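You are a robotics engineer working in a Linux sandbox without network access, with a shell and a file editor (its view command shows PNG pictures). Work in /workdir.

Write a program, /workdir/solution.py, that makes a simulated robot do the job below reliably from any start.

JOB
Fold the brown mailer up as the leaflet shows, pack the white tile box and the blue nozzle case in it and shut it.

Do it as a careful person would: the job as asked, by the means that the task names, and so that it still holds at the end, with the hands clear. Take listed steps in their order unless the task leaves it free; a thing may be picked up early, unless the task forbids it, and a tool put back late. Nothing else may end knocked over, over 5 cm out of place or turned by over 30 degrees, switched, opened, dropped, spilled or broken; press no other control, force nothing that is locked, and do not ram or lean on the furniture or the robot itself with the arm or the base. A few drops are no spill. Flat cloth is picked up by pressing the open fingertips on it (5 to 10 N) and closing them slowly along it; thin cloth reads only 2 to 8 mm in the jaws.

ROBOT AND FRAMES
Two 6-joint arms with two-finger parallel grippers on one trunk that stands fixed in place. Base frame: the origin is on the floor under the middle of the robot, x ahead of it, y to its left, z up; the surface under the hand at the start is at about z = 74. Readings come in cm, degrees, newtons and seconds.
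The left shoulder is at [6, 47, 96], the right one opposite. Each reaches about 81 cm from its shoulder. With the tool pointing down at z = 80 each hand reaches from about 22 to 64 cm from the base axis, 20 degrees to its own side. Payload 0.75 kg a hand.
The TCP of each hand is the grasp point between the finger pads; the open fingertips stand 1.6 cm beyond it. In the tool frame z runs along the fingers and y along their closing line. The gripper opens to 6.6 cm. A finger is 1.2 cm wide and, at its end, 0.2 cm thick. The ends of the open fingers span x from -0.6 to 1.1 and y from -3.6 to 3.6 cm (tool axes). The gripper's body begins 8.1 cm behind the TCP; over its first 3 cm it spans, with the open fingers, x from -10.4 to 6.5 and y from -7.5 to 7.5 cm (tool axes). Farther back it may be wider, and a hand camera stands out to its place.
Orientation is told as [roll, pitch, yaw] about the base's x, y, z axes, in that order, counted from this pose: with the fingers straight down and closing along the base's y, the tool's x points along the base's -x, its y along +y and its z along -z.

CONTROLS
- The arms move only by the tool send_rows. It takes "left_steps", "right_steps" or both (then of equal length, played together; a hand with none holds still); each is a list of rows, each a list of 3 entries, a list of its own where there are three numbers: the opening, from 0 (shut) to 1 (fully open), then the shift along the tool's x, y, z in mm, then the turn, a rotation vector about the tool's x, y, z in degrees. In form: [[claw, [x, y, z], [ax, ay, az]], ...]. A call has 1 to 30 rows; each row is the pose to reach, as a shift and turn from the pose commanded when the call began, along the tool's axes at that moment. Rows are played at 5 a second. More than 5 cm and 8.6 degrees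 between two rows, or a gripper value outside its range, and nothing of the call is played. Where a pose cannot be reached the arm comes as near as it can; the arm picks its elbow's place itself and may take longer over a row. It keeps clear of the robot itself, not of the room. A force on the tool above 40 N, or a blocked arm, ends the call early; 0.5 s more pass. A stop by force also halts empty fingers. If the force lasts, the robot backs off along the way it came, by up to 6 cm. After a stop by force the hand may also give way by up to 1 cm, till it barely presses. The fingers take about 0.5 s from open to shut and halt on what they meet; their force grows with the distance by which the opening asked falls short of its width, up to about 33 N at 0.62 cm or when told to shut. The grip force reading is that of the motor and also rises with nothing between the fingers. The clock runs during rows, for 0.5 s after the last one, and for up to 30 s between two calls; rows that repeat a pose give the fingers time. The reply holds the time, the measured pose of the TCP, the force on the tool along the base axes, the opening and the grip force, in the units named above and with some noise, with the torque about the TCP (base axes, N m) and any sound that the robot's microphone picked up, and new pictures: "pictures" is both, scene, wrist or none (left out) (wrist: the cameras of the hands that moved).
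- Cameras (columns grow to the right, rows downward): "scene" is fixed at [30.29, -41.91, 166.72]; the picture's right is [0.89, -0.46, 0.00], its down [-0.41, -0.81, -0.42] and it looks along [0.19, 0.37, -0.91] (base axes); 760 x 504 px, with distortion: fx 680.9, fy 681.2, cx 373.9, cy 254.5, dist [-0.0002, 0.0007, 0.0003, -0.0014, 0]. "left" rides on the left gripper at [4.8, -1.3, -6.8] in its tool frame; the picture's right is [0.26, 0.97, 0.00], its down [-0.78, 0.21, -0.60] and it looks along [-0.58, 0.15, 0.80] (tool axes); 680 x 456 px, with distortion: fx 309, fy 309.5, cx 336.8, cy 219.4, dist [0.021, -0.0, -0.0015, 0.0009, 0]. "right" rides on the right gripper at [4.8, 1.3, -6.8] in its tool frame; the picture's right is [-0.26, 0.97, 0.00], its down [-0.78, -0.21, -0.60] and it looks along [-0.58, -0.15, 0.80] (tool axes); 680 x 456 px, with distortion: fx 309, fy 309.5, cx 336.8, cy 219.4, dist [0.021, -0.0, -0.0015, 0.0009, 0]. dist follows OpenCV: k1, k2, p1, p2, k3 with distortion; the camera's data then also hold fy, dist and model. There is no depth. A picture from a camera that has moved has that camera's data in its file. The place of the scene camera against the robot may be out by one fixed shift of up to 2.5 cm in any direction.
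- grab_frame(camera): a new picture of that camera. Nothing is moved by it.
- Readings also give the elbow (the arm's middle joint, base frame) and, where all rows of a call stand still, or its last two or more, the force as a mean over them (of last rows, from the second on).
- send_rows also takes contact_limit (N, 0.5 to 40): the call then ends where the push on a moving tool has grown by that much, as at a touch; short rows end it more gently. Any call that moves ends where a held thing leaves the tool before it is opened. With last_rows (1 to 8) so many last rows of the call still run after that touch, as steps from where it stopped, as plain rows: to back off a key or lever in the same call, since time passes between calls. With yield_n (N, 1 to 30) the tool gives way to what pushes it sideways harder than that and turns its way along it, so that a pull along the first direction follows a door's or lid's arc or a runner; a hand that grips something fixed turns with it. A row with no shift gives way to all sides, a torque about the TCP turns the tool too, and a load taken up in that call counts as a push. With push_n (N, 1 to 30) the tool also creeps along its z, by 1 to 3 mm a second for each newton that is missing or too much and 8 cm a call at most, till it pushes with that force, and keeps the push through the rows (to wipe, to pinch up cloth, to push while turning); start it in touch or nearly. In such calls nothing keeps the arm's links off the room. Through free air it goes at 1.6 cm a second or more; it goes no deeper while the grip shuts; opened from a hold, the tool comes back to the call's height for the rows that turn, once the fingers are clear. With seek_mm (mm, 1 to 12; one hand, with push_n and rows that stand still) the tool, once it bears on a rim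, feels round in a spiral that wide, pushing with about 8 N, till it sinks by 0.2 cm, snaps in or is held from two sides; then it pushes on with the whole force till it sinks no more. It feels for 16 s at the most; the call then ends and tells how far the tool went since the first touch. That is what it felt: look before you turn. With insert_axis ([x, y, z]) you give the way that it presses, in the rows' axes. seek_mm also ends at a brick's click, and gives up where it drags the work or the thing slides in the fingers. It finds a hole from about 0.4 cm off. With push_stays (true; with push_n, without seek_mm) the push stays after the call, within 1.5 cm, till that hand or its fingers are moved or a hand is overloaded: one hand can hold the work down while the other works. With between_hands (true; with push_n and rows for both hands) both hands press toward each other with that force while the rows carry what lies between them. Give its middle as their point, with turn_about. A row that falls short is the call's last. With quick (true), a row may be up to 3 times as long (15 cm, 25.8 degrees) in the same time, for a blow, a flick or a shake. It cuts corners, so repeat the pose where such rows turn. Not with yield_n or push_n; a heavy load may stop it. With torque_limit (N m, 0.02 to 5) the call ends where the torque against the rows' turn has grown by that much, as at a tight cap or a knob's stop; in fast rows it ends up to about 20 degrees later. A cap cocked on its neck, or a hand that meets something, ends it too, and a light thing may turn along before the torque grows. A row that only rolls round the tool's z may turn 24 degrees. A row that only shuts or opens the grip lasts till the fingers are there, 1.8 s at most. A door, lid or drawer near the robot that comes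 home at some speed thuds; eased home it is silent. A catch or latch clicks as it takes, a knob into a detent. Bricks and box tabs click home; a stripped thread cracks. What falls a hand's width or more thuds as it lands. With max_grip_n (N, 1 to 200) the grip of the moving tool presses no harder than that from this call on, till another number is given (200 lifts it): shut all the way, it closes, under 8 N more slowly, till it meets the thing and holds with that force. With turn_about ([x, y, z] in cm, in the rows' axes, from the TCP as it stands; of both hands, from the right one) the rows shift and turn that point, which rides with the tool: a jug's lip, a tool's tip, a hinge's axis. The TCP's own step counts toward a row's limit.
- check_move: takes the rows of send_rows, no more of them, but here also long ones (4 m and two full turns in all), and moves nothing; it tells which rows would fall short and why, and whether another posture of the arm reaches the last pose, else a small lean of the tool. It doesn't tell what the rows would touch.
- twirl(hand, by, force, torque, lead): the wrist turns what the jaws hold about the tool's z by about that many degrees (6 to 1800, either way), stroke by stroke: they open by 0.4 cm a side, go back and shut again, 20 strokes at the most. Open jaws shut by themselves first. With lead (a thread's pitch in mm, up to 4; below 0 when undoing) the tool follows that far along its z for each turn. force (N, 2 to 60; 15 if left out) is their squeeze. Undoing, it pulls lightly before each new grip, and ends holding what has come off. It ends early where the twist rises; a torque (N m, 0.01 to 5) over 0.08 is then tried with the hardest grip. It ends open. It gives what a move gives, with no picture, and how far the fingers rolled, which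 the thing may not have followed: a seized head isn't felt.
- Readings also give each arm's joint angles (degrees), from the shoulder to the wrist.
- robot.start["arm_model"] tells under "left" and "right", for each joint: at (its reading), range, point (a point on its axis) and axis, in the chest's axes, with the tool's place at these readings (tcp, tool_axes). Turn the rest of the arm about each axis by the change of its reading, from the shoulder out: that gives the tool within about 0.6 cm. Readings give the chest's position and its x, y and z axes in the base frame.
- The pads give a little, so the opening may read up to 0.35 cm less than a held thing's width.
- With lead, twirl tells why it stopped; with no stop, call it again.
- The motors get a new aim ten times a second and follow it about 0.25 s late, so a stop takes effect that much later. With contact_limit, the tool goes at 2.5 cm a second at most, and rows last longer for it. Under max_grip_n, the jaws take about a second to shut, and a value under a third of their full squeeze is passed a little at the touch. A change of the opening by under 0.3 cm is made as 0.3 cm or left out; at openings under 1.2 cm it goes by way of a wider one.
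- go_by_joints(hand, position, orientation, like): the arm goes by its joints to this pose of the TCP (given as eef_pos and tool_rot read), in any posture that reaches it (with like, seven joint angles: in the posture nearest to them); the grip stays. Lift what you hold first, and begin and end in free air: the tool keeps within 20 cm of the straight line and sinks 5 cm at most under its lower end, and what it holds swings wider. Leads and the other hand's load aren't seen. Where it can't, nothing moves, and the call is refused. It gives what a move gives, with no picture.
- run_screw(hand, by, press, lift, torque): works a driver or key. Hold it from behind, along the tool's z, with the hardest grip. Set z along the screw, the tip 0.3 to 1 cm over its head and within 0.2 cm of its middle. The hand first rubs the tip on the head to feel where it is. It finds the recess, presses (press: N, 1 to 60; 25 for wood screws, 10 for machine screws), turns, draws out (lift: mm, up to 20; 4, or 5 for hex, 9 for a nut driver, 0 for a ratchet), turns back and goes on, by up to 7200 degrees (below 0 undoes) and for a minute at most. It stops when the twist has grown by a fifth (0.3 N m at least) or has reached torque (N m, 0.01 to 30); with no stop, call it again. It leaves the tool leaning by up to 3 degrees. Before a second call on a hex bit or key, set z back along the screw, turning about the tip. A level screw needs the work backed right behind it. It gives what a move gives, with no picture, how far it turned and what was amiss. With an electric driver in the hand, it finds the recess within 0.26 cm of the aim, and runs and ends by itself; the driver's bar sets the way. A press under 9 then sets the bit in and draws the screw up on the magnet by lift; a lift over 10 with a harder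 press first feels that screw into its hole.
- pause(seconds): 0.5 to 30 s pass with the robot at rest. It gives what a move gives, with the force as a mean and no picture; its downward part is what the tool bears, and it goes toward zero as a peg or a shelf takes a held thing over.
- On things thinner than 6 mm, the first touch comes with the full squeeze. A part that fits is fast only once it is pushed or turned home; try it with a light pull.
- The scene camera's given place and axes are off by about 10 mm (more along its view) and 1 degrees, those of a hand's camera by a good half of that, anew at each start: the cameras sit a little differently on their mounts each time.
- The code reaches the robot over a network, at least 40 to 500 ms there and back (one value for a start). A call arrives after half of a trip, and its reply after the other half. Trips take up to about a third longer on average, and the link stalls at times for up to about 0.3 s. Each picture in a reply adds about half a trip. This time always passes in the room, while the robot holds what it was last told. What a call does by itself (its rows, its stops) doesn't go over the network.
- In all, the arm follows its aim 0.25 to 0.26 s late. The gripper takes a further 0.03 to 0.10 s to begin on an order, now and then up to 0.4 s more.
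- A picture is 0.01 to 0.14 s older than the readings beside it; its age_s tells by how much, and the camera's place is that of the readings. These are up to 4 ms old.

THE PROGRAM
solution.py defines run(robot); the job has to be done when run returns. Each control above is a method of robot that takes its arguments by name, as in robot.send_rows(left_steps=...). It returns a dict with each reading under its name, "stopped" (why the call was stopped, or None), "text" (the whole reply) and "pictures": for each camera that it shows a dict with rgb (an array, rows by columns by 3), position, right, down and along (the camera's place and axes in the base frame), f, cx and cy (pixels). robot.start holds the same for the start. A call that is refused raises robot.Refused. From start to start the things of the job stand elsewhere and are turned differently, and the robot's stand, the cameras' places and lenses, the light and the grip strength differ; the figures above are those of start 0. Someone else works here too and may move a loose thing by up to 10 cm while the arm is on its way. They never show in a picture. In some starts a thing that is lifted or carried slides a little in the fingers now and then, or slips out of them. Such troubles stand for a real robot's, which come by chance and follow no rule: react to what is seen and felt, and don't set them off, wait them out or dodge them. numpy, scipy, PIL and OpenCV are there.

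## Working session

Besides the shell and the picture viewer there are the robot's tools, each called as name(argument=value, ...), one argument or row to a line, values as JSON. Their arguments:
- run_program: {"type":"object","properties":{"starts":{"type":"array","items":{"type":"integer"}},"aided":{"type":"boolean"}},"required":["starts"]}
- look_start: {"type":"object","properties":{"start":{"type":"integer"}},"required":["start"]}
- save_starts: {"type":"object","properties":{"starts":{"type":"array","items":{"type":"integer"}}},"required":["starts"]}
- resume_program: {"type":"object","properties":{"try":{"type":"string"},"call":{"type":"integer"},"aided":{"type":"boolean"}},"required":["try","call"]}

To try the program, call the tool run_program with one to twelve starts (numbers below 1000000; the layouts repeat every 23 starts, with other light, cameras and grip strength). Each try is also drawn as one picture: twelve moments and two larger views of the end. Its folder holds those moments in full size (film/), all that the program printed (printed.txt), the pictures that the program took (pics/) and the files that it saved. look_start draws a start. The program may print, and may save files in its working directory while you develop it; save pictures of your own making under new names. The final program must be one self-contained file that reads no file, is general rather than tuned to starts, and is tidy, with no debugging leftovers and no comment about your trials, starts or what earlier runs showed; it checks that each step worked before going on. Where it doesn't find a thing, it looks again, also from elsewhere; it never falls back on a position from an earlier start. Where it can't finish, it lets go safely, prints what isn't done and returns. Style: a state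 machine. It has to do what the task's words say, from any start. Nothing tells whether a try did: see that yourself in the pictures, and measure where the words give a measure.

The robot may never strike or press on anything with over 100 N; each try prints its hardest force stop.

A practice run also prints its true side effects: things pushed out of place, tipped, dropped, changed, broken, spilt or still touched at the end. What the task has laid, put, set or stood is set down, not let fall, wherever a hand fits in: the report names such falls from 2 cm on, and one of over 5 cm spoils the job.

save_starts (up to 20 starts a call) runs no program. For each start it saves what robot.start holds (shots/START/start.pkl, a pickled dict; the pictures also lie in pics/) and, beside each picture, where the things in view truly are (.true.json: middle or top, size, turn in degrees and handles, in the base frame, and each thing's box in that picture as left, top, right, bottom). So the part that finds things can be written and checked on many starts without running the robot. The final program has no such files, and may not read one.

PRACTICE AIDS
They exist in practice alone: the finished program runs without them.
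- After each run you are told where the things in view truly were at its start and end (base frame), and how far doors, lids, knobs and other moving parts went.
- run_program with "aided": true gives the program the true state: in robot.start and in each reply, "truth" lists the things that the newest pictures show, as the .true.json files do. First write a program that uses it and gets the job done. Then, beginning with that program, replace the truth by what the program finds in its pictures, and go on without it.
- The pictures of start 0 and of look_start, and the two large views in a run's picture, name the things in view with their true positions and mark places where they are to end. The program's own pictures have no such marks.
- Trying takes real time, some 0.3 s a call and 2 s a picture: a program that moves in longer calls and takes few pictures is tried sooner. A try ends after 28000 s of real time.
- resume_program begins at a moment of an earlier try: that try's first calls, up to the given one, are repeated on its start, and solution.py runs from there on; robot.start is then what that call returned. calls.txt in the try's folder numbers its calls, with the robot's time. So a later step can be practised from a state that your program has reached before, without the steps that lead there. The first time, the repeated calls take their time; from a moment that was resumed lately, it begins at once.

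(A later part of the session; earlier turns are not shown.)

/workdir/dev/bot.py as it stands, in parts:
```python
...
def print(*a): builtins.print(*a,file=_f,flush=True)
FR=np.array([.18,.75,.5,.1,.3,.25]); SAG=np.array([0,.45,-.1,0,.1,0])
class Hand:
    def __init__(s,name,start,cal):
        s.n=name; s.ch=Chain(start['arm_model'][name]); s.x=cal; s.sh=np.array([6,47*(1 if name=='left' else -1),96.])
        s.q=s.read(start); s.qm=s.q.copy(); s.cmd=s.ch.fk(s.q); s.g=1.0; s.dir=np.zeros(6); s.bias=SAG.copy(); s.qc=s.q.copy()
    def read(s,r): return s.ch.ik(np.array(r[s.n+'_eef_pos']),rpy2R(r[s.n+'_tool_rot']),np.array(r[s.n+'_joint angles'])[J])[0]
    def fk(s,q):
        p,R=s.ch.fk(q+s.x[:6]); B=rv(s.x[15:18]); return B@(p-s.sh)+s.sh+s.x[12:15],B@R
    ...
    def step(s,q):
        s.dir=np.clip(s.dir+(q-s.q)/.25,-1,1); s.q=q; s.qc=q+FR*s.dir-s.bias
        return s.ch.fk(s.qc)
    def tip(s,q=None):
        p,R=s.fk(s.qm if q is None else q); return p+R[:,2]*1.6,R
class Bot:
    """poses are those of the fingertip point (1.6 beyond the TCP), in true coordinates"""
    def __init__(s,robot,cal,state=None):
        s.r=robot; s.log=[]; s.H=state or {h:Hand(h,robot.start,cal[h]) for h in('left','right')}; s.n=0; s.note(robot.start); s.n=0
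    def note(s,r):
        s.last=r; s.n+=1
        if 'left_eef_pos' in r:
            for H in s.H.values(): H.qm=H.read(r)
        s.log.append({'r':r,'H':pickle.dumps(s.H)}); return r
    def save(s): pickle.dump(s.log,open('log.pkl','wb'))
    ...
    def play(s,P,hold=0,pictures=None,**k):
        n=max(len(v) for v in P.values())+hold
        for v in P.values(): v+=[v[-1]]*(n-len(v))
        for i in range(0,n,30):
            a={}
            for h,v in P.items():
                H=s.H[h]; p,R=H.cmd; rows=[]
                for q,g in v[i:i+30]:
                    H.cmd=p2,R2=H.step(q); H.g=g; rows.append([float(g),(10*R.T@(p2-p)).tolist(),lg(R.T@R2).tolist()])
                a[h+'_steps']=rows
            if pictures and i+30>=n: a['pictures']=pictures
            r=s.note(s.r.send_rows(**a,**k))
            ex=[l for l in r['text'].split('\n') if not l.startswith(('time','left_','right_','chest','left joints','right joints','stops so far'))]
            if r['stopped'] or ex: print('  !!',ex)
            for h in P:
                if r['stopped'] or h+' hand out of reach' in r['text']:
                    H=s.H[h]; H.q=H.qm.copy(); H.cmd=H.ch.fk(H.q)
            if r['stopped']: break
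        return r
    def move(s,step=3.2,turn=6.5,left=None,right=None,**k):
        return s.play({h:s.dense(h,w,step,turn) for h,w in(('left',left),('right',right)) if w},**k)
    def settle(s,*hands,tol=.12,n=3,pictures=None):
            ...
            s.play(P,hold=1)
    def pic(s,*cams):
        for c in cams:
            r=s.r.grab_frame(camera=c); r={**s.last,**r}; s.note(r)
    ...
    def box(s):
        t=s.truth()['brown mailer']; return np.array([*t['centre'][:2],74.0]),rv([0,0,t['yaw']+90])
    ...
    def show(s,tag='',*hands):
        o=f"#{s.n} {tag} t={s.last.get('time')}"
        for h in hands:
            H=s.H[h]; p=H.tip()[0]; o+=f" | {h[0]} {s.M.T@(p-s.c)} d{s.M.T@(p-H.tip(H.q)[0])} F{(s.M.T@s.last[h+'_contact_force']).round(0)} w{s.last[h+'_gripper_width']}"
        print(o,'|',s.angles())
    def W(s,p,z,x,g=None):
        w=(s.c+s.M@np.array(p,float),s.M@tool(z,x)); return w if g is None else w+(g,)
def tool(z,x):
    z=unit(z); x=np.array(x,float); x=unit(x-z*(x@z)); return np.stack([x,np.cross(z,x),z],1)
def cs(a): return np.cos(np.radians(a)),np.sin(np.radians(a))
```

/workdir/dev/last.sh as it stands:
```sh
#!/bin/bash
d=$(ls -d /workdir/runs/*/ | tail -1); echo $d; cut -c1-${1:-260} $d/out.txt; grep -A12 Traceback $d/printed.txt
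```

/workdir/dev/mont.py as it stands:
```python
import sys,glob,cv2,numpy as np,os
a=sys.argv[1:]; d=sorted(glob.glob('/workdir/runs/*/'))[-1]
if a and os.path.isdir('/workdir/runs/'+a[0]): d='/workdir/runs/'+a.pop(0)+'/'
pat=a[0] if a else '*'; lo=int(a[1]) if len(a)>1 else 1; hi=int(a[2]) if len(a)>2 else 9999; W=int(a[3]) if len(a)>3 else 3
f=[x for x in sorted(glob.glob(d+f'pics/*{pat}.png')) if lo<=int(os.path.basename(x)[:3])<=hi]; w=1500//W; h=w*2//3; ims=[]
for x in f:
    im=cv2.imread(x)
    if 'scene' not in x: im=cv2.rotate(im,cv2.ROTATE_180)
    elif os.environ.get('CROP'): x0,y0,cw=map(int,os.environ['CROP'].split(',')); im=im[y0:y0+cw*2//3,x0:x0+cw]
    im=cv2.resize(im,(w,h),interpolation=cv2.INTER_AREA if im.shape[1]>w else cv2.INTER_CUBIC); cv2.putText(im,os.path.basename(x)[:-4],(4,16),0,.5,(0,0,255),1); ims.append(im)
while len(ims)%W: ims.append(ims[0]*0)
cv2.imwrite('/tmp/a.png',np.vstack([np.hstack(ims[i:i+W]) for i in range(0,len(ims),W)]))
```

```bash
cd /workdir; python3 - <<'EOF'
s=open('dev/bot.py').read()
s=s.replace("""            for h in P:
                if r['stopped'] or""","""            for h in s.H:
                if r['stopped'] or""")
s=s.replace("H.q=H.qm.copy(); H.cmd=H.ch.fk(H.q)","H.q=H.qm.copy(); H.cmd=H.ch.fk(H.q); H.qc=H.q.copy(); H.F=np.zeros(3)")
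s=s.replace("s.qc=q+FR*s.dir-s.bias\n","s.qc=q+FR*s.dir-s.bias\n        if s.F.any():\n            p,R,pts,axs=s.ch.fk(q,True); s.qc=s.qc+np.cross(axs,p+1.6*R[:,2]-pts)@s.F/100/KP\n")
s=s.replace("s.qc=s.q.copy()\n    def read","s.qc=s.q.copy(); s.F=np.zeros(3)\n    def read")
s=s.replace("FR=np.array","KP=np.array([.8,3.5,4,.4,.8,.2]); FR=np.array")
s=s.replace("    def pic(s","""    def press(s,h,N,**k):
        H=s.H[h]; H.F=np.array([0,0,-N*1.]); return s.play({h:[(H.q,H.g)]},hold=1,**k)
    def pic(s""")
open('dev/bot.py','w').write(s)
EOF
cat > solution.py <<'EOF'
import sys; sys.path.insert(0,'/workdir/dev')
from bot import *
def run(robot):
    b=Bot(robot,pickle.load(open('/workdir/dev/cal11.pkl','rb'))); b.c,b.M=b.box(); W=b.W
    zl=[0,-.3,-1]; X=[-1,0,0]
    first=True
    for e in (70,55):
        c,s=cs(e); zr=[0,c,-s]
        Rr=tool(zr,X); off=Rr[:,1]*3.3*np.sign(Rr[2,1])
        def low(p,g=1.0): return W(np.array(p)+off,zr,X,g)
        if first:
            b.move(left=[W([0,3,8],zl,X,0)],right=[low([2.6,-21.6,6])]); b.show('pre','left','right')
            b.move(left=[W([0,3,.3],zl,X,0)],right=[low([2.6,-21.6,1.])],step=1.2); b.show('near','left','right')
            b.press('left',12); b.show('press','left'); first=False
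        b.c,b.M=b.box()
        b.move(right=[low([2.6,-21.6,1.])],step=1.2); b.settle('right'); print('off',off); b.show('near','right')
        b.move(right=[low([2.6,-21.5,-.1])],step=.25,hold=1); b.show('down','right')
        for y,z in ((-21.1,0),(-20.7,.15),(-20.5,.35),(-20.4,.6),(-20.3,1),(-20.2,1.6),(-19.8,2.5),(-19,3.5)):
            b.move(right=[low([2.6,y,z])],step=.15); b.show(f'go {y} {z}','left','right')
            if z in(.6,3.5): b.pic('right')
        b.pic('scene')
        b.move(right=[low([2.6,-24,3.5])],step=1,hold=3); b.show('away','right')
    b.save()
EOF
```

```text
(no output)
```

run_program(
  starts=[11],
  aided=true,
)

```text
start 11: the program ran to its end; ended at 61 s after 36 calls; force stops 3, the hardest at 42 N; side effects: lab mailer is still touched; picture: runs/008_start11/film.png
truly, at the start (base frame, cm): brown mailer middle [32.0, 5.1, 74.1], turned -94.0 degrees; white tile box middle [40.5, 28.8, 74.8], turned -66.0 degrees; brown mailer inside top [32.4, 5.1, 74.3], turned -94.0 degrees; blue nozzle case middle [42.2, -24.0, 74.9], turned -121.0 degrees; brown mailer right inner wall middle [30.8, -13.0, 74.1], turned to -0.0 degrees (shut 90.0, open 0.0); brown mailer right wall top middle [31.0, -9.7, 74.1], turned to -0.0 degrees (shut 90.0, open 0.0); brown mailer left inner wall middle [33.2, 23.1, 74.1], turned to -0.0 degrees (shut 90.0, open 0.0); brown mailer right outer wall middle [31.2, -6.3, 74.1], turned to -0.0 degrees (shut 90.0, open 0.0); brown mailer right back ear middle [38.9, -5.4, 74.1], turned to 0.0 degrees (shut 90.0, open 0.0); brown mailer left wall top middle [33.0, 19.8, 74.1], turned to -0.0 degrees (shut 90.0, open 0.0); brown mailer left back ear middle [40.2,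 14.6, 74.1], turned to 0.0 degrees (shut 90.0, open 0.0); brown mailer left outer wall middle [32.8, 16.5, 74.1], turned to -0.0 degrees (shut 90.0, open 0.0); brown mailer right front ear middle [23.8, -4.4, 74.1], turned to -0.0 degrees (shut 90.0, open 0.0); brown mailer left lid wing middle [47.8, 13.5, 74.1], turned to 0.0 degrees (shut 90.0, open 0.0); brown mailer right lid wing middle [46.5, -5.3, 74.1], turned to 0.0 degrees (shut 90.0, open 0.0); brown mailer back wall middle [39.7, 4.6, 74.1], turned to -0.0 degrees (shut 90.0, open 0.0)
truly, at the end (base frame, cm): brown mailer middle [32.2, 5.8, 74.1], turned -93.0 degrees; white tile box middle [40.5, 28.8, 74.8], turned -66.0 degrees; brown mailer inside top [32.6, 5.8, 74.3], turned -93.0 degrees; blue nozzle case middle [42.2, -24.0, 74.9], turned -121.0 degrees; brown mailer right inner wall middle [31.4, -12.2, 74.2], turned to -0.1 degrees (shut 90.0, open 0.0); brown mailer front wall middle [24.6, 6.2, 74.2], turned to 0.0 degrees (shut 90.0, open 0.0); brown mailer left outer wall middle [32.7, 17.2, 74.2], turned to 0.0 degrees (shut 90.0, open 0.0); brown mailer back wall middle [39.9, 5.5, 74.1], turned to -0.0 degrees (shut 90.0, open 0.0); brown mailer left front ear middle [25.2, 16.2, 74.2], turned to 0.0 degrees (shut 90.0, open 0.0); brown mailer left back ear middle [40.2, 15.5, 74.2], turned to 0.0 degrees (shut 90.0, open 0.0); brown mailer right wall top middle [31.5, -8.9, 74.2], turned to -0.2 degrees (shut 90.0, open 0.0); brown mailer left wall top middle [32.9, 20.6, 74.2], turned to -0.0 degrees (shut 90.0, open 0.0); brown mailer right outer wall middle [31.7, -5.6, 74.2], turned to 0.4 degrees (shut 90.0, open 0.0); brown mailer left inner wall middle [33.1, 23.9, 74.2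], turned to -0.0 degrees (shut 90.0, open 0.0); brown mailer right front ear middle [24.2, -3.8, 74.2], turned to 0.0 degrees (shut 90.0, open 0.0); brown mailer right back ear middle [39.3, -4.5, 74.2], turned to 0.0 degrees (shut 90.0, open 0.0)
truly, parts that move: brown mailer right inner wall turns from 90 (shut) to 0 (open) degrees: -0 at the start, -0.3 to 14 on the way, -0.1 at the end; brown mailer right wall top turns from 90 (shut) to 0 (open) degrees: -0 at the start, -0.4 to 12.4 on the way, -0.2 at the end; brown mailer left inner wall turns from 90 (shut) to 0 (open) degrees: -0 at the start, -0 to -0 on the way, -0 at the end; brown mailer right outer wall turns from 90 (shut) to 0 (open) degrees: -0 at the start, -0 to 1.7 on the way, 0.4 at the end; brown mailer right back ear turns from 90 (shut) to 0 (open) degrees: 0 at the start, 0 to 0 on the way, 0 at the end; brown mailer left wall top turns from 90 (shut) to 0 (open) degrees: -0 at the start, -0 to -0 on the way, -0 at the end; brown mailer left back ear turns from 90 (shut) to 0 (open) degrees: 0 at the start, 0 to 0 on the way, 0 at the end; brown mailer left outer wall turns from 90 (shut) to 0 (open) degrees: -0 at the start, -0 to -0 on the way, 0 at the end
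```

```bash
cd /workdir; dev/last.sh; python3 dev/mont.py
```

```text
/workdir/runs/008_start11/
#1 pre t=2.6 | l [0.14 3.27 8.19] d[0.14 0.27 0.19] F[ 1. -1.  4.] w0.0 | r [  2.5  -18.48   7.18] d[-0.1   0.02  0.05] F[1. 1. 4.] w6.59 | box[32.0, 5.1, 74.1] -94.0 t0 
#2 near t=5.0 | l [0.06 3.23 0.36] d[0.06 0.23 0.06] F[-0.  1.  4.] w0.0 | r [  2.53 -18.45   2.28] d[-0.07  0.04  0.15] F[ 1. -0.  5.] w6.59 | box[32.0, 5.1, 74.1] -94.0 t0 
#3 press t=6.3 | l [0.08 3.23 0.26] d[ 0.08  0.23 -0.04] F[ 1. -1. 20.] w0.0 | box[32.0, 5.1, 74.1] -94.0 t0 
off [0.   3.1  1.13]
#7 near t=11.4 | r [  2.8  -18.27   2.26] d[0.2  0.22 0.13] F[-3. -4.  5.] w6.59 | box[32.0, 5.1, 74.1] -94.0 t0 
#8 down t=13.6 | r [  2.98 -18.29   1.68] d[0.38 0.11 0.65] F[ -7. -11.  20.] w6.59 | box[32.0, 5.1, 74.1] -94.0 t0 
#9 go -21.1 0 t=15.1 | l [0.1  3.25 0.25] d[ 0.1   0.25 -0.05] F[ 1. -1. 19.] w0.0 | r [  3.   -18.3    1.68] d[ 0.41 -0.3   0.55] F[-11. -15.  20.] w6.59 | box[32.0, 5.1, 74.1] -94.0 t0 
#10 go -20.7 0.15 t=16.6 | l [0.1  3.25 0.25] d[ 0.1   0.25 -0.05] F[ 0. -1. 20.] w0.0 | r [  3.07 -18.29   1.67] d[ 0.47 -0.69  0.39] F[-10. -18.  17.] w6.59 | box[32.0, 5.1, 74.1] -94.0 t0 
#11 go -20.5 0.35 t=17.9 | l [0.09 3.25 0.26] d[ 0.09  0.25 -0.04] F[ 1.  0. 20.] w0.0 | r [  3.04 -17.98   1.67] d[ 0.44 -0.58  0.19] F[ -5. -12.   7.] w6.59 | box[32.0, 5.1, 74.1] -94.0 t0 
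#12 go -20.4 0.6 t=19.2 | l [0.09 3.25 0.26] d[ 0.09  0.25 -0.04] F[-0. -1. 21.] w0.0 | r [  3.05 -17.97   1.69] d[ 0.45 -0.67 -0.04] F[ -4. -10.  -3.] w6.59 | box[32.0, 5.1, 74.1] -94.0 t0 
#14 go -20.3 1 t=21.4 | l [0.08 3.26 0.26] d[ 0.08  0.26 -0.04] F[ 0. -0. 20.] w0.0 | r [  3.06 -17.99   1.79] d[ 0.46 -0.79 -0.34] F[-0. -6. -9.] w6.59 | box[32.0, 5.1, 74.1] -94.0 t0 ROW=1
#15 go -20.2 1.6 t=23.4 | l [0.08 3.26 0.26] d[ 0.08  0.26 -0.04] F[ 1. -1. 20.] w0.0 | r [  3.09 -17.92   2.42] d[ 0.49 -0.82 -0.31] F[ -1.  -5. -10.] w6.59 | box[32.0, 5.1, 74.1] -94.0 t0 RIW=2 RWT=2 ROW=2
#16 go -19.8 2.5 t=25.7 | l [0.09 3.27 0.26] d[ 0.09  0.27 -0.04] F[-1. -1. 20.] w0.0 | r [  3.11 -17.74   3.32] d[ 0.51 -1.04 -0.31] F[ 0. -7. -8.] w6.59 | box[32.0, 5.1, 74.1] -94.0 t0 RIW=8 RWT=8
#17 go -19 3.5 t=28.4 | l [0.14 3.34 0.24] d[ 0.14  0.34 -0.06] F[-0.  1. 22.] w0.0 | r [  3.45 -17.2    4.31] d[ 0.85 -1.3  -0.32] F[ -1. -10.  -6.] w6.59 | box[32.1, 5.2, 74.1] -93.0 t0 RIW=14 RWT=12
#20 away t=32.3 | r [  2.67 -20.94   4.67] d[ 0.07 -0.04  0.04] F[ 7.  8. -6.] w6.59 | box[32.1, 5.2, 74.1] -93.0 t0 
off [0.   2.7  1.89]
#23 near t=36.8 | r [  2.56 -18.85   2.84] d[-0.04  0.05 -0.05] F[ 6.  6. -7.] w6.59 | box[32.1, 5.2, 74.1] -93.0 t0 
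#24 down t=38.9 | r [  2.64 -18.84   2.47] d[ 0.04 -0.05  0.68] F[-15. -20.  31.] w6.59 | box[32.1, 5.2, 74.1] -93.0 t0 
  !! ['stopped in row 3 (right hand): the force on the tool passed its limit at 40 N (the readings are from after the stop); the commanded pose is now the measured one']
#25 go -21.1 0 t=40.5 | l [0.11 3.24 0.25] d[0. 0. 0.] F[-1.  1.  2.] w0.0 | r [  2.72 -18.89   2.5 ] d[0. 0. 0.] F[-0. -1.  6.] w6.59 | box[32.1, 5.2, 74.1] -93.0 t0 
  !! ['stopped in row 7 (right hand): the force on the tool passed its limit at 42 N (the readings are from after the stop); the commanded pose is now the measured one']
#26 go -20.7 0.15 t=42.8 | l [0.1  3.23 0.27] d[0. 0. 0.] F[-0.  0. -1.] w0.0 | r [  2.75 -18.86   2.48] d[0. 0. 0.] F[ 0. -1.  7.] w6.59 | box[32.1, 5.2, 74.2] -93.0 t0 
  !! ['stopped in row 8 (right hand): the force on the tool passed its limit at 42 N (the readings are from after the stop); the commanded pose is now the measured one']
#27 go -20.5 0.35 t=45.3 | l [0.1  3.23 0.28] d[0. 0. 0.] F[-0. -0. -0.] w0.0 | r [  2.74 -18.8    2.47] d[0. 0. 0.] F[-0. -1.  5.] w6.59 | box[32.1, 5.2, 74.2] -93.0 t0 
#28 go -20.4 0.6 t=47.9 | l [0.09 3.23 0.28] d[-0.01 -0.01  0.  ] F[-0. -0. -1.] w0.0 | r [  2.84 -18.66   2.44] d[ 0.24 -0.96 -0.06] F[-16. -24.  23.] w6.59 | box[32.1, 5.2, 74.2] -93.0 t0 
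#30 go -20.3 1 t=50.0 | l [0.14 3.28 0.29] d[0.04 0.05 0.01] F[-1.  2.  2.] w0.0 | r [  3.05 -18.08   2.57] d[ 0.45 -0.48 -0.32] F[ 1. -3. -9.] w6.59 | box[32.2, 5.6, 74.1] -93.0 t0 ROW=1
#31 go -20.2 1.6 t=51.9 | l [0.15 3.28 0.29] d[0.05 0.05 0.01] F[-1. -0.  0.] w0.0 | r [  2.77 -17.41   3.32] d[ 0.17  0.09 -0.18] F[-0.  1. -9.] w6.59 | box[32.2, 5.8, 74.1] -93.0 t0 
#32 go -19.8 2.5 t=54.3 | l [0.15 3.28 0.29] d[0.05 0.05 0.01] F[ 0. -1. -0.] w0.0 | r [  2.7  -17.16   4.36] d[ 0.1  -0.06 -0.03] F[ 0. -0. -8.] w6.59 | box[32.2, 5.8, 74.1] -93.0 t0 
#33 go -19 3.5 t=57.1 | l [0.14 3.28 0.29] d[0.04 0.05 0.01] F[ 1. -0.  0.] w0.0 | r [  2.65 -16.29   5.35] d[ 0.05  0.   -0.04] F[ 3.  3. -6.] w6.59 | box[32.2, 5.8, 74.1] -93.0 t0 
#36 away t=60.9 | r [  2.57 -21.77   5.23] d[-0.03 -0.48 -0.16] F[ 5.  4. -9.] w6.59 | box[32.2, 5.8, 74.1] -93.0 t0 
```

```bash
cd /workdir; python3 - <<'EOF'
import pickle
C=pickle.load(open('dev/cal11.pkl','rb')); C['right'][14]-=.5; pickle.dump(C,open('dev/cal11.pkl','wb'))
EOF
cat > solution.py <<'EOF'
import sys; sys.path.insert(0,'/workdir/dev')
from bot import *
def run(robot):
    b=Bot(robot,pickle.load(open('/workdir/dev/cal11.pkl','rb'))); b.c,b.M=b.box(); W=b.W
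    zl=[0,-.5,-1]; X=[-1,0,0]
    e=68; c,s=cs(e); zr=[0,c,-s]
    Rr=tool(zr,X); off=Rr[:,1]*3.3*np.sign(Rr[2,1])
    def low(p,g=1.0): return W(np.array(p)+off,zr,X,g)
    x=7.4
    b.move(left=[W([5,6,8],zl,X,0)],right=[low([x,-12.8,6])]); b.show('pre','left','right')
    b.move(left=[W([6,6,.3],zl,X,0)],right=[low([x,-12.8,.7])],step=1.2); b.show('near','left','right')
    b.press('left',12); b.settle('right'); b.show('press','left','right')
    b.move(right=[low([x,-12.7,-.25])],step=.25,hold=1); b.show('down','right')
    def arc(t,r): c,s=cs(t); return low([x,-8-r*c,.1+r*s])
    b.move(right=[low([x,-12,-.1]),low([x,-11.5,.2])],step=.15); b.show('in','right')
    for t in (15,30,45):
        b.move(right=[arc(t,3.5)],step=.15); b.show(f'go {t}','right')
    b.pic('right','scene')
    t0=45
    for t1 in (60,90,120,150,170):
        b.move(right=[arc(t,3.3) for t in np.arange(t0,t1+1,5)],step=.5,hold=1); b.show(f'go {t1}','right')
        t0=max(20,t1-70)
        b.move(right=[arc(t,3.3) for t in np.arange(t1,t0-1,-10)],step=1,hold=1); b.show(f'back {t0}','right')
        b.note(robot.pause(seconds=5)); b.show('wait')
    b.pic('right','scene')
    b.move(right=[low([x,-14,4])],step=1,hold=3); b.show('away','right')
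    for k in range(3): b.note(robot.pause(seconds=30)); b.show('wait')
    b.save()
EOF
```

```text
(no output)
```

run_program(
  starts=[11],
  aided=true,
)

```text
start 11: the program ran to its end; ended at 183 s after 33 calls; force stops 0; side effects: lab mailer back is still touched; picture: runs/009_start11/film.png
truly, at the start (base frame, cm): brown mailer middle [32.0, 5.1, 74.1], turned -94.0 degrees; white tile box middle [40.5, 28.8, 74.8], turned -66.0 degrees; brown mailer inside top [32.4, 5.1, 74.3], turned -94.0 degrees; blue nozzle case middle [42.2, -24.0, 74.9], turned -121.0 degrees; brown mailer right inner wall middle [30.8, -13.0, 74.1], turned to -0.0 degrees (shut 90.0, open 0.0); brown mailer right wall top middle [31.0, -9.7, 74.1], turned to -0.0 degrees (shut 90.0, open 0.0); brown mailer left inner wall middle [33.2, 23.1, 74.1], turned to -0.0 degrees (shut 90.0, open 0.0); brown mailer right outer wall middle [31.2, -6.3, 74.1], turned to -0.0 degrees (shut 90.0, open 0.0); brown mailer right back ear middle [38.9, -5.4, 74.1], turned to 0.0 degrees (shut 90.0, open 0.0); brown mailer left wall top middle [33.0, 19.8, 74.1], turned to -0.0 degrees (shut 90.0, open 0.0); brown mailer left back ear middle [40.2, 14.6, 74.1], turned to 0.0 degrees (shut 90.0, open 0.0); brown mailer left outer wall middle [32.8, 16.5, 74.1], turned to -0.0 degrees (shut 90.0, open 0.0); brown mailer right front ear middle [23.8, -4.4, 74.1], turned to -0.0 degrees (shut 90.0, open 0.0); brown mailer left lid wing middle [47.8, 13.5, 74.1], turned to 0.0 degrees (shut 90.0, open 0.0); brown mailer right lid wing middle [46.5, -5.3, 74.1], turned to 0.0 degrees (shut 90.0, open 0.0); brown mailer back wall middle [39.7, 4.6, 74.1], turned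 to -0.0 degrees (shut 90.0, open 0.0)
truly, at the end (base frame, cm): brown mailer middle [32.4, 5.0, 74.2], turned -92.0 degrees; white tile box middle [40.5, 28.8, 74.8], turned -66.0 degrees; brown mailer inside top [32.8, 5.0, 74.3], turned -92.0 degrees; blue nozzle case middle [42.2, -24.0, 74.9], turned -121.0 degrees; brown mailer left back ear middle [40.2, 14.8, 74.2], turned to 0.0 degrees (shut 90.0, open 0.0); brown mailer right back ear middle [39.8, -3.2, 76.2], turned to 90.0 degrees (shut 90.0, open 0.0); brown mailer back wall middle [40.1, 4.8, 74.1], turned to -0.0 degrees (shut 90.0, open 0.0); brown mailer left outer wall middle [32.7, 16.4, 74.2], turned to 0.0 degrees (shut 90.0, open 0.0); brown mailer left lid wing middle [47.9, 14.0, 74.2], turned to 0.0 degrees (shut 90.0, open 0.0); brown mailer right outer wall middle [32.1, -6.4, 74.2], turned to -0.0 degrees (shut 90.0, open 0.0); brown mailer left wall top middle [32.8, 19.8, 74.2], turned to -0.0 degrees (shut 90.0, open 0.0); brown mailer right wall top middle [32.0, -9.8, 74.2], turned to -0.0 degrees (shut 90.0, open 0.0); brown mailer lid middle [47.7, 4.6, 74.1], turned to 0.0 degrees (shut 90.0, open 0.0); brown mailer right lid wing middle [47.4, -4.8, 74.2], turned to 0.0 degrees (shut 90.0, open 0.0); brown mailer right inner wall middle [31.9, -13.1, 74.2], turned to 0.0 degrees (shut 90.0, open 0.0); brown mailer left inner wall middle [32.9, 23.1, 74.2], turned to -0.0 degrees (shut 90.0, open 0.0)
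truly, parts that move: brown mailer right inner wall turns from 90 (shut) to 0 (open) degrees: -0 at the start, -0 to -0 on the way, 0 at the end; brown mailer right wall top turns from 90 (shut) to 0 (open) degrees: -0 at the start, -0 to -0 on the way, -0 at the end; brown mailer left inner wall turns from 90 (shut) to 0 (open) degrees: -0 at the start, -0 to -0 on the way, -0 at the end; brown mailer right outer wall turns from 90 (shut) to 0 (open) degrees: -0 at the start, -0 to -0 on the way, -0 at the end; brown mailer right back ear turns from 90 (shut) to 0 (open) degrees: 0 at the start, 0 to 166 on the way, 90 at the end; brown mailer left wall top turns from 90 (shut) to 0 (open) degrees: -0 at the start, -0 to -0 on the way, -0 at the end; brown mailer left back ear turns from 90 (shut) to 0 (open) degrees: 0 at the start, 0 to 0 on the way, 0 at the end; brown mailer left outer wall turns from 90 (shut) to 0 (open) degrees: -0 at the start, -0 to -0 on the way, 0 at the end
```

```bash
cd /workdir; dev/last.sh; python3 dev/mont.py
```

```text
/workdir/runs/009_start11/
#1 pre t=2.4 | l [5.16 6.12 8.18] d[0.16 0.12 0.17] F[ 2. -1.  3.] w0.0 | r [ 7.2  -9.76  7.27] d[-0.2  -0.02  0.04] F[1. 2. 4.] w6.59 | box[32.0, 5.1, 74.1] -94.0 t0 
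#2 near t=4.7 | l [6.31 6.06 0.56] d[0.31 0.06 0.26] F[-7.  5.  4.] w0.0 | r [ 7.24 -9.84  1.83] d[-0.16 -0.1  -0.1 ] F[-2. -4.  5.] w6.59 | box[32.0, 5.1, 74.1] -94.0 t0 
#5 press t=8.7 | l [6.35 6.15 0.24] d[ 0.35  0.15 -0.06] F[-2.  0. 18.] w0.0 | r [ 7.36 -9.71  1.85] d[-0.04  0.03 -0.08] F[ 7.  8. -4.] w6.59 | box[32.0, 5.1, 74.2] -94.0 t0 
#6 down t=10.7 | r [ 7.47 -9.7   1.19] d[ 0.07 -0.06  0.2 ] F[ -9. -11.   7.] w6.59 | box[32.0, 5.1, 74.2] -94.0 t0 
#7 in t=13.4 | r [ 7.8  -9.22  1.23] d[ 0.4  -0.78 -0.21] F[ -7. -14.   4.] w6.59 | box[32.0, 5.1, 74.2] -94.0 t0 RBE=1
#8 go 15 t=15.5 | r [ 7.87 -9.15  1.66] d[ 0.47 -0.82 -0.59] F[ 1. -2. -9.] w6.59 | box[32.1, 5.1, 74.2] -93.0 t0 RBE=7
#9 go 30 t=17.9 | r [ 8.01 -8.9   2.56] d[ 0.61 -0.92 -0.53] F[-1. -5. -7.] w6.59 | box[32.1, 5.0, 74.2] -93.0 t0 RBE=19
#10 go 45 t=20.2 | r [ 8.22 -8.31  3.66] d[ 0.82 -0.89 -0.15] F[-0. -5. -5.] w6.59 | box[32.2, 5.0, 74.2] -92.0 t0 RBE=36
#13 go 60 t=23.4 | r [ 8.39 -7.23  4.71] d[ 0.99 -0.64  0.51] F[ -9. -17.  11.] w6.59 | box[32.3, 5.0, 74.2] -92.0 t0 RBE=55
#14 back 20 t=25.6 | r [ 8.41 -8.93  2.25] d[ 1.01 -0.89 -0.22] F[ 1. -4.  7.] w6.59 | box[32.3, 5.0, 74.2] -92.0 t0 RBE=14
#15 wait t=31.5 | box[32.3, 5.0, 74.2] -92.0 t0 RBE=12
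#16 go 90 t=35.7 | r [ 8.4  -4.99  5.55] d[ 1.   -0.05  0.92] F[ -5. -11.   7.] w6.59 | box[32.4, 5.0, 74.2] -91.0 t0 RBE=87
#17 back 20 t=38.4 | r [ 8.48 -8.8   2.53] d[ 1.08 -0.75  0.06] F[ 2. -4.  6.] w6.59 | box[32.4, 5.0, 74.2] -91.0 t0 RBE=18
#18 wait t=44.3 | box[32.4, 5.0, 74.2] -91.0 t0 RBE=16
#19 go 120 t=49.6 | r [ 7.78 -3.01  4.62] d[0.38 0.28 0.43] F[-4. -7.  3.] w6.59 | box[32.4, 5.0, 74.2] -91.0 t0 RBE=120
#20 back 50 t=52.4 | r [ 7.38 -7.17  3.64] d[-0.01 -0.1  -0.22] F[10. 13. -6.] w6.59 | box[32.4, 5.0, 74.2] -91.0 t0 RBE=62
#21 wait t=58.3 | box[32.4, 5.0, 74.2] -91.0 t0 RBE=62
#22 go 150 t=63.6 | r [ 7.45 -2.    3.2 ] d[0.06 0.08 0.22] F[ -7. -11.   3.] w6.59 | box[32.4, 5.0, 74.2] -91.0 t0 RBE=148
#23 back 80 t=66.3 | r [ 7.34 -5.63  4.29] d[-0.05 -0.12 -0.3 ] F[11. 13. -7.] w6.59 | box[32.4, 5.0, 74.2] -91.0 t0 RBE=78
#24 wait t=72.2 | box[32.4, 5.0, 74.2] -91.0 t0 RBE=78
#25 go 170 t=77.2 | r [ 7.45 -1.56  2.2 ] d[0.05 0.13 0.29] F[ -8. -12.   6.] w6.59 | box[32.4, 5.0, 74.2] -91.0 t0 RBE=166
#26 back 100 t=79.9 | r [ 7.36 -4.52  4.23] d[-0.04 -0.15 -0.35] F[10. 12. -6.] w6.59 | box[32.4, 5.0, 74.2] -91.0 t0 RBE=99
#27 wait t=85.9 | box[32.4, 5.0, 74.2] -91.0 t0 RBE=98
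#30 away t=90.1 | r [  7.35 -11.01   5.16] d[-0.05 -0.07 -0.08] F[ 9. 11. -5.] w6.59 | box[32.4, 5.0, 74.2] -91.0 t0 RBE=90
#31 wait t=121.0 | box[32.4, 5.0, 74.2] -92.0 t0 RBE=90
#32 wait t=151.9 | box[32.4, 5.0, 74.2] -92.0 t0 RBE=90
#33 wait t=182.8 | box[32.4, 5.0, 74.2] -92.0 t0 RBE=90
```

```bash
cd /workdir; cat > solution.py <<'EOF'
import sys; sys.path.insert(0,'/workdir/dev')
from bot import *
def run(robot):
    b=Bot(robot,pickle.load(open('/workdir/dev/cal11.pkl','rb'))); b.c,b.M=b.box(); W=b.W
    zl=[0,-.5,-1]; X=[-1,0,0]
    e=68; c,s=cs(e); zr=[0,c,-s]
    Rr=tool(zr,X); off=Rr[:,1]*3.3*np.sign(Rr[2,1])
    def low(p,g=1.0): return W(np.array(p)+off,zr,X,g)
    x=7.0
    b.move(left=[W([5,6,8],zl,X,0)],right=[low([x,-12.8,6])])
    b.move(left=[W([6,6,.3],zl,X,0)],right=[low([x,-12.8,.7])],step=1.2)
    b.press('left',12); b.settle('right')
    b.move(right=[low([x,-12.7,-.25])],step=.25,hold=1); b.show('down','right')
    def arc(t,r): c,s=cs(t); return low([x,-8-r*c,.1+r*s])
    b.move(right=[low([x,-12,-.1]),low([x,-11.5,.2])],step=.15); b.show('in','right')
    b.move(right=[arc(t,3.5) for t in (15,30,45)],step=.15); b.pic('scene'); b.show('45')
    t0=45
    for t1,wait,t2 in ((105,0,8),(105,30,8),(130,0,20),(130,30,20),(155,0,40),(155,30,40),(182,0,60),(182,30,60)):
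        b.move(right=[arc(t,3.1) for t in np.arange(t0,t1+1,5)]+[arc(t1,3.1)],step=.8,hold=1); b.show(f'go {t1}','right')
        if wait: b.note(robot.pause(seconds=wait)); b.show('held')
        t0=t2
        b.move(right=[arc(t,3.3) for t in np.arange(t1,t0-1,-10)]+[arc(t0,4.5)],step=1,hold=1); b.show(f'back {t0}')
        b.note(robot.pause(seconds=10)); b.show('wait')
    b.save()
EOF
```

```text
(no output)
```

run_program(
  starts=[11],
  aided=true,
)

```text
start 11: the program ran to its end; ended at 314 s after 40 calls; force stops 0; side effects: lab mailer back is still touched; picture: runs/010_start11/film.png
truly, at the start (base frame, cm): brown mailer middle [32.0, 5.1, 74.1], turned -94.0 degrees; white tile box middle [40.5, 28.8, 74.8], turned -66.0 degrees; brown mailer inside top [32.4, 5.1, 74.3], turned -94.0 degrees; blue nozzle case middle [42.2, -24.0, 74.9], turned -121.0 degrees; brown mailer right inner wall middle [30.8, -13.0, 74.1], turned to -0.0 degrees (shut 90.0, open 0.0); brown mailer right wall top middle [31.0, -9.7, 74.1], turned to -0.0 degrees (shut 90.0, open 0.0); brown mailer left inner wall middle [33.2, 23.1, 74.1], turned to -0.0 degrees (shut 90.0, open 0.0); brown mailer right outer wall middle [31.2, -6.3, 74.1], turned to -0.0 degrees (shut 90.0, open 0.0); brown mailer right back ear middle [38.9, -5.4, 74.1], turned to 0.0 degrees (shut 90.0, open 0.0); brown mailer left wall top middle [33.0, 19.8, 74.1], turned to -0.0 degrees (shut 90.0, open 0.0); brown mailer left back ear middle [40.2, 14.6, 74.1], turned to 0.0 degrees (shut 90.0, open 0.0); brown mailer left outer wall middle [32.8, 16.5, 74.1], turned to -0.0 degrees (shut 90.0, open 0.0); brown mailer right front ear middle [23.8, -4.4, 74.1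], turned to -0.0 degrees (shut 90.0, open 0.0); brown mailer left lid wing middle [47.8, 13.5, 74.1], turned to 0.0 degrees (shut 90.0, open 0.0); brown mailer right lid wing middle [46.5, -5.3, 74.1], turned to 0.0 degrees (shut 90.0, open 0.0); brown mailer back wall middle [39.7, 4.6, 74.1], turned to -0.0 degrees (shut 90.0, open 0.0)
truly, at the end (base frame, cm): brown mailer middle [32.2, 5.0, 74.2], turned -93.0 degrees; white tile box middle [40.5, 28.8, 74.8], turned -66.0 degrees; brown mailer inside top [32.6, 5.0, 74.3], turned -93.0 degrees; blue nozzle case middle [42.2, -24.0, 74.9], turned -121.0 degrees; brown mailer left back ear middle [40.3, 14.6, 74.2], turned to 0.0 degrees (shut 90.0, open 0.0); brown mailer right back ear middle [39.3, -5.4, 74.3], turned to 3.1 degrees (shut 90.0, open 0.0); brown mailer back wall middle [39.9, 4.6, 74.1], turned to 0.0 degrees (shut 90.0, open 0.0); brown mailer left outer wall middle [32.8, 16.4, 74.2], turned to 0.0 degrees (shut 90.0, open 0.0); brown mailer left lid wing middle [47.9, 13.6, 74.2], turned to 0.0 degrees (shut 90.0, open 0.0); brown mailer right outer wall middle [31.6, -6.4, 74.2], turned to -0.0 degrees (shut 90.0, open 0.0); brown mailer left wall top middle [33.0, 19.8, 74.2], turned to -0.0 degrees (shut 90.0, open 0.0); brown mailer right lid wing middle [46.9, -5.1, 74.2], turned to 0.0 degrees (shut 90.0, open 0.0); brown mailer lid middle [47.5, 4.2, 74.1], turned to 0.0 degrees (shut 90.0, open 0.0); brown mailer right wall top middle [31.5, -9.7, 74.2], turned to -0.0 degrees (shut 90.0, open 0.0); brown mailer left inner wall middle [33.1, 23.1, 74.2], turned to -0.0 degrees (shut 90.0, open 0.0); brown mailer right inner wall middle [31.3, -13.0, 74.2], turned to 0.0 degrees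 (shut 90.0, open 0.0)
truly, parts that move: brown mailer right inner wall turns from 90 (shut) to 0 (open) degrees: -0 at the start, -0 to -0 on the way, 0 at the end; brown mailer right wall top turns from 90 (shut) to 0 (open) degrees: -0 at the start, -0 to -0 on the way, -0 at the end; brown mailer left inner wall turns from 90 (shut) to 0 (open) degrees: -0 at the start, -0 to -0 on the way, -0 at the end; brown mailer right outer wall turns from 90 (shut) to 0 (open) degrees: -0 at the start, -0 to -0 on the way, -0 at the end; brown mailer right back ear turns from 90 (shut) to 0 (open) degrees: 0 at the start, 0 to 3.1 on the way, 3.1 at the end; brown mailer left wall top turns from 90 (shut) to 0 (open) degrees: -0 at the start, -0 to -0 on the way, -0 at the end; brown mailer left back ear turns from 90 (shut) to 0 (open) degrees: 0 at the start, 0 to 0 on the way, 0 at the end; brown mailer left outer wall turns from 90 (shut) to 0 (open) degrees: -0 at the start, -0 to -0 on the way, 0 at the end
```

```bash
cd /workdir; dev/last.sh | sed 's/box.*t0//'
```

```text
/workdir/runs/010_start11/
#7 down t=11.9 | r [ 7.17 -9.46  1.21] d[0.17 0.18 0.23] F[-6. -9.  5.] w6.59 |  
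#8 in t=14.7 | r [ 7.41 -9.17  1.21] d[ 0.41 -0.73 -0.23] F[ -9. -15.   3.] w6.59 |  
#10 45 t=19.6 |  RBE=3
#11 go 105 t=24.2 | r [ 7.16 -4.12  4.56] d[0.16 0.01 0.23] F[ -9. -11.   2.] w6.59 |  RBE=3
#12 back 8 t=27.8 |  RBE=3
#13 wait t=38.7 |  RBE=3
#14 go 105 t=44.2 | r [ 7.15 -4.16  4.6 ] d[ 0.15 -0.02  0.27] F[ -8. -12.   2.] w6.59 |  RBE=3
#15 held t=75.2 |  RBE=3
#16 back 8 t=78.7 |  RBE=3
#17 wait t=89.6 |  RBE=3
#18 go 130 t=96.2 | r [ 7.17 -3.03  3.99] d[ 0.17 -0.09  0.28] F[ -8. -12.   3.] w6.59 |  RBE=3
#19 back 20 t=100.2 |  RBE=3
#20 wait t=111.0 |  RBE=3
#21 go 130 t=117.2 | r [ 7.13 -2.95  3.96] d[ 0.13 -0.    0.25] F[ -7. -11.   1.] w6.59 |  RBE=3
#22 held t=148.1 |  RBE=3
#23 back 20 t=152.0 |  RBE=3
#24 wait t=162.9 |  RBE=3
#26 go 155 t=171.1 | r [ 7.09 -2.13  2.9 ] d[0.1  0.   0.25] F[-6. -8.  4.] w6.59 |  RBE=3
#27 back 40 t=175.0 |  RBE=3
#28 wait t=185.9 |  RBE=3
#29 go 155 t=192.3 | r [ 7.15 -2.    2.87] d[0.15 0.13 0.23] F[ -8. -12.   3.] w6.59 |  RBE=3
#30 held t=223.3 |  RBE=3
#31 back 40 t=227.2 |  RBE=3
#32 wait t=238.1 |  RBE=3
#34 go 182 t=246.3 | r [ 7.13 -1.73  1.47] d[0.13 0.11 0.24] F[ -7. -11.   5.] w6.59 |  RBE=3
#35 back 60 t=250.5 |  RBE=3
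#36 wait t=261.5 |  RBE=3
#37 go 182 t=268.0 | r [ 7.3  -1.75  1.51] d[0.3  0.09 0.28] F[ -8. -11.   5.] w6.59 |  RBE=3
#38 held t=298.9 |  RBE=3
#39 back 60 t=303.1 |  RBE=3
#40 wait t=314.0 |  RBE=3
```

```bash
cd /workdir; cat >> dev/bot.py <<'EOF'
def resume(robot,run,call):
    log=pickle.load(open(f'/workdir/runs/{run}/log.pkl','rb')); log={l.get('n',i):l for i,l in enumerate(log)}
    b=Bot(robot,None,pickle.loads(log[call]['H'])); b.n=call; b.log[0]['n']=call; return b
EOF
sed -i "s/s.log.append({'r':r,'H':pickle.dumps(s.H)})/s.log.append({'r':r,'H':pickle.dumps(s.H),'n':s.n})/; s/s.n=0; s.note(robot.start); s.n=0/s.n=-1; s.note(robot.start)/" dev/bot.py
cat > solution.py <<'EOF'
import sys; sys.path.insert(0,'/workdir/dev')
from bot import *
def run(robot):
    b=resume(robot,'009_start11',12); b.c,b.M=b.box(); W=b.W
    X=[-1,0,0]
    e=68; c,s=cs(e); zr=[0,c,-s]
    Rr=tool(zr,X); off=Rr[:,1]*3.3*np.sign(Rr[2,1])
    def low(p,g=1.0): return W(np.array(p)+off,zr,X,g)
    x=7.2
    def arc(t,r): c,s=cs(t); return low([x,-8-r*c,.1+r*s])
    t0=45
    for t1,wait,t2 in ((105,0,5),(105,10,5),(130,0,10),(130,10,10),(155,0,30),(155,10,30),(182,0,40),(182,10,40)):
        b.move(right=[arc(t,3.1) for t in np.arange(t0,t1+1,5)]+[arc(t1,3.1)],step=1.2,hold=1); b.show(f'go {t1}','right')
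        if wait: b.note(robot.pause(seconds=wait)); b.show('held')
        t0=t2
        b.move(right=[arc(t,3.3) for t in np.arange(t1,t0-1,-10)]+[arc(t0,3.3)],step=1.2,hold=1); b.show(f'back {t0}')
        b.note(robot.pause(seconds=3)); b.show('wait')
    b.save()
EOF
```

```text
(no output)
```

resume_program(
  try="009_start11",
  call=12,
  aided=true,
)

```text
start 11: the program ran to its end; ended at 182 s after 31 calls; force stops 0; side effects: lab mailer back is still touched; picture: runs/011_start11/film.png
truly, at the start (base frame, cm): brown mailer middle [32.0, 5.1, 74.1], turned -94.0 degrees; white tile box middle [40.5, 28.8, 74.8], turned -66.0 degrees; brown mailer inside top [32.4, 5.1, 74.3], turned -94.0 degrees; blue nozzle case middle [42.2, -24.0, 74.9], turned -121.0 degrees; brown mailer right inner wall middle [30.8, -13.0, 74.1], turned to -0.0 degrees (shut 90.0, open 0.0); brown mailer right wall top middle [31.0, -9.7, 74.1], turned to -0.0 degrees (shut 90.0, open 0.0); brown mailer left inner wall middle [33.2, 23.1, 74.1], turned to -0.0 degrees (shut 90.0, open 0.0); brown mailer right outer wall middle [31.2, -6.3, 74.1], turned to -0.0 degrees (shut 90.0, open 0.0); brown mailer right back ear middle [38.9, -5.4, 74.1], turned to 0.0 degrees (shut 90.0, open 0.0); brown mailer left wall top middle [33.0, 19.8, 74.1], turned to -0.0 degrees (shut 90.0, open 0.0); brown mailer left back ear middle [40.2, 14.6, 74.1], turned to 0.0 degrees (shut 90.0, open 0.0); brown mailer left outer wall middle [32.8, 16.5, 74.1], turned to -0.0 degrees (shut 90.0, open 0.0); brown mailer right front ear middle [23.8, -4.4, 74.1], turned to -0.0 degrees (shut 90.0, open 0.0); brown mailer left lid wing middle [47.8, 13.5, 74.1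], turned to 0.0 degrees (shut 90.0, open 0.0); brown mailer right lid wing middle [46.5, -5.3, 74.1], turned to 0.0 degrees (shut 90.0, open 0.0); brown mailer back wall middle [39.7, 4.6, 74.1], turned to -0.0 degrees (shut 90.0, open 0.0)
truly, at the end (base frame, cm): brown mailer middle [32.8, 4.9, 74.2], turned -89.0 degrees; white tile box middle [40.5, 28.8, 74.8], turned -66.0 degrees; brown mailer inside top [33.2, 4.9, 74.3], turned -89.0 degrees; blue nozzle case middle [42.2, -24.0, 74.9], turned -121.0 degrees; brown mailer right back ear middle [40.5, -2.5, 76.1], turned to 103.6 degrees (shut 90.0, open 0.0); brown mailer left back ear middle [40.2, 15.1, 74.2], turned to 0.1 degrees (shut 90.0, open 0.0); brown mailer back wall middle [40.5, 5.1, 74.1], turned to 0.0 degrees (shut 90.0, open 0.0); brown mailer left outer wall middle [32.6, 16.3, 74.2], turned to 0.0 degrees (shut 90.0, open 0.0); brown mailer right outer wall middle [33.0, -6.5, 74.2], turned to 0.0 degrees (shut 90.0, open 0.0); brown mailer left lid wing middle [47.9, 14.6, 74.2], turned to 0.0 degrees (shut 90.0, open 0.0); brown mailer right wall top middle [33.1, -9.9, 74.2], turned to -0.0 degrees (shut 90.0, open 0.0); brown mailer left wall top middle [32.6, 19.7, 74.2], turned to -0.0 degrees (shut 90.0, open 0.0); brown mailer right lid wing middle [48.2, -4.2, 74.2], turned to 0.0 degrees (shut 90.0, open 0.0); brown mailer lid middle [48.1, 5.2, 74.2], turned to 0.0 degrees (shut 90.0, open 0.0); brown mailer right inner wall middle [33.1, -13.2, 74.2], turned to -0.0 degrees (shut 90.0, open 0.0); brown mailer left inner wall middle [32.5, 23.0, 74.2], turned to -0.0 degrees (shut 90.0, open 0.0)
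truly, parts that move: brown mailer right inner wall turns from 90 (shut) to 0 (open) degrees: -0 at the start, -0 to -0 on the way, -0 at the end; brown mailer right wall top turns from 90 (shut) to 0 (open) degrees: -0 at the start, -0 to -0 on the way, -0 at the end; brown mailer left inner wall turns from 90 (shut) to 0 (open) degrees: -0 at the start, -0 to -0 on the way, -0 at the end; brown mailer right outer wall turns from 90 (shut) to 0 (open) degrees: -0 at the start, -0 to -0 on the way, 0 at the end; brown mailer right back ear turns from 90 (shut) to 0 (open) degrees: 0 at the start, 0 to 172 on the way, 103.6 at the end; brown mailer left wall top turns from 90 (shut) to 0 (open) degrees: -0 at the start, -0 to -0 on the way, -0 at the end; brown mailer left back ear turns from 90 (shut) to 0 (open) degrees: 0 at the start, 0 to 0.1 on the way, 0.1 at the end; brown mailer left outer wall turns from 90 (shut) to 0 (open) degrees: -0 at the start, -0 to -0 on the way, 0 at the end
```

```bash
cd /workdir; dev/last.sh | sed 's/box.*t0//'
```

```text
/workdir/runs/011_start11/
#13 go 105 t=25.4 | r [ 8.28 -4.05  5.54] d[1.08 0.09 1.21] F[-6. -9.  7.] w6.55 |  RBE=100
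#14 back 5 t=29.0 |  RBE=4
#15 wait t=32.9 |  RBE=3
#16 go 105 t=38.5 | r [ 8.32 -4.03  5.53] d[1.12 0.11 1.2 ] F[-4. -8.  8.] w6.55 |  RBE=101
#17 held t=49.5 |  RBE=102
#18 back 5 t=53.0 |  RBE=6
#19 wait t=56.9 |  RBE=4
#20 go 130 t=63.5 | r [ 7.56 -3.02  3.97] d[ 0.36 -0.07  0.26] F[ -9. -13.   3.] w6.59 |  RBE=125
#21 back 10 t=67.4 |  RBE=66
#22 wait t=71.4 |  RBE=66
#23 go 130 t=77.7 | r [ 7.29 -2.94  3.88] d[0.09 0.01 0.17] F[ -9. -12.   2.] w6.59 |  RBE=127
#24 held t=88.6 |  RBE=129
#25 back 10 t=92.5 |  RBE=76
#26 wait t=96.4 |  RBE=76
#28 go 155 t=104.7 | r [ 7.34 -1.85  3.04] d[0.14 0.29 0.39] F[-2. -2.  4.] w6.59 |  RBE=151
#29 back 30 t=108.6 |  RBE=86
#30 wait t=112.6 |  RBE=86
#31 go 155 t=119.1 | r [ 7.26 -1.98  2.92] d[0.06 0.15 0.27] F[ -9. -14.   3.] w6.59 |  RBE=152
#32 held t=130.1 |  RBE=153
#33 back 30 t=134.0 |  RBE=91
#34 wait t=137.9 |  RBE=91
#36 go 182 t=146.4 | r [ 7.22 -1.61  1.88] d[0.02 0.23 0.65] F[ -9. -15.  11.] w6.59 |  RBE=172
#37 back 40 t=150.7 |  RBE=100
#38 wait t=154.6 |  RBE=100
#40 go 182 t=162.7 | r [ 7.33 -1.56  1.88] d[0.13 0.28 0.65] F[ -7. -10.  11.] w6.59 |  RBE=172
#41 held t=173.7 |  RBE=172
#42 back 40 t=178.0 |  RBE=104
#43 wait t=181.9 |  RBE=104
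```

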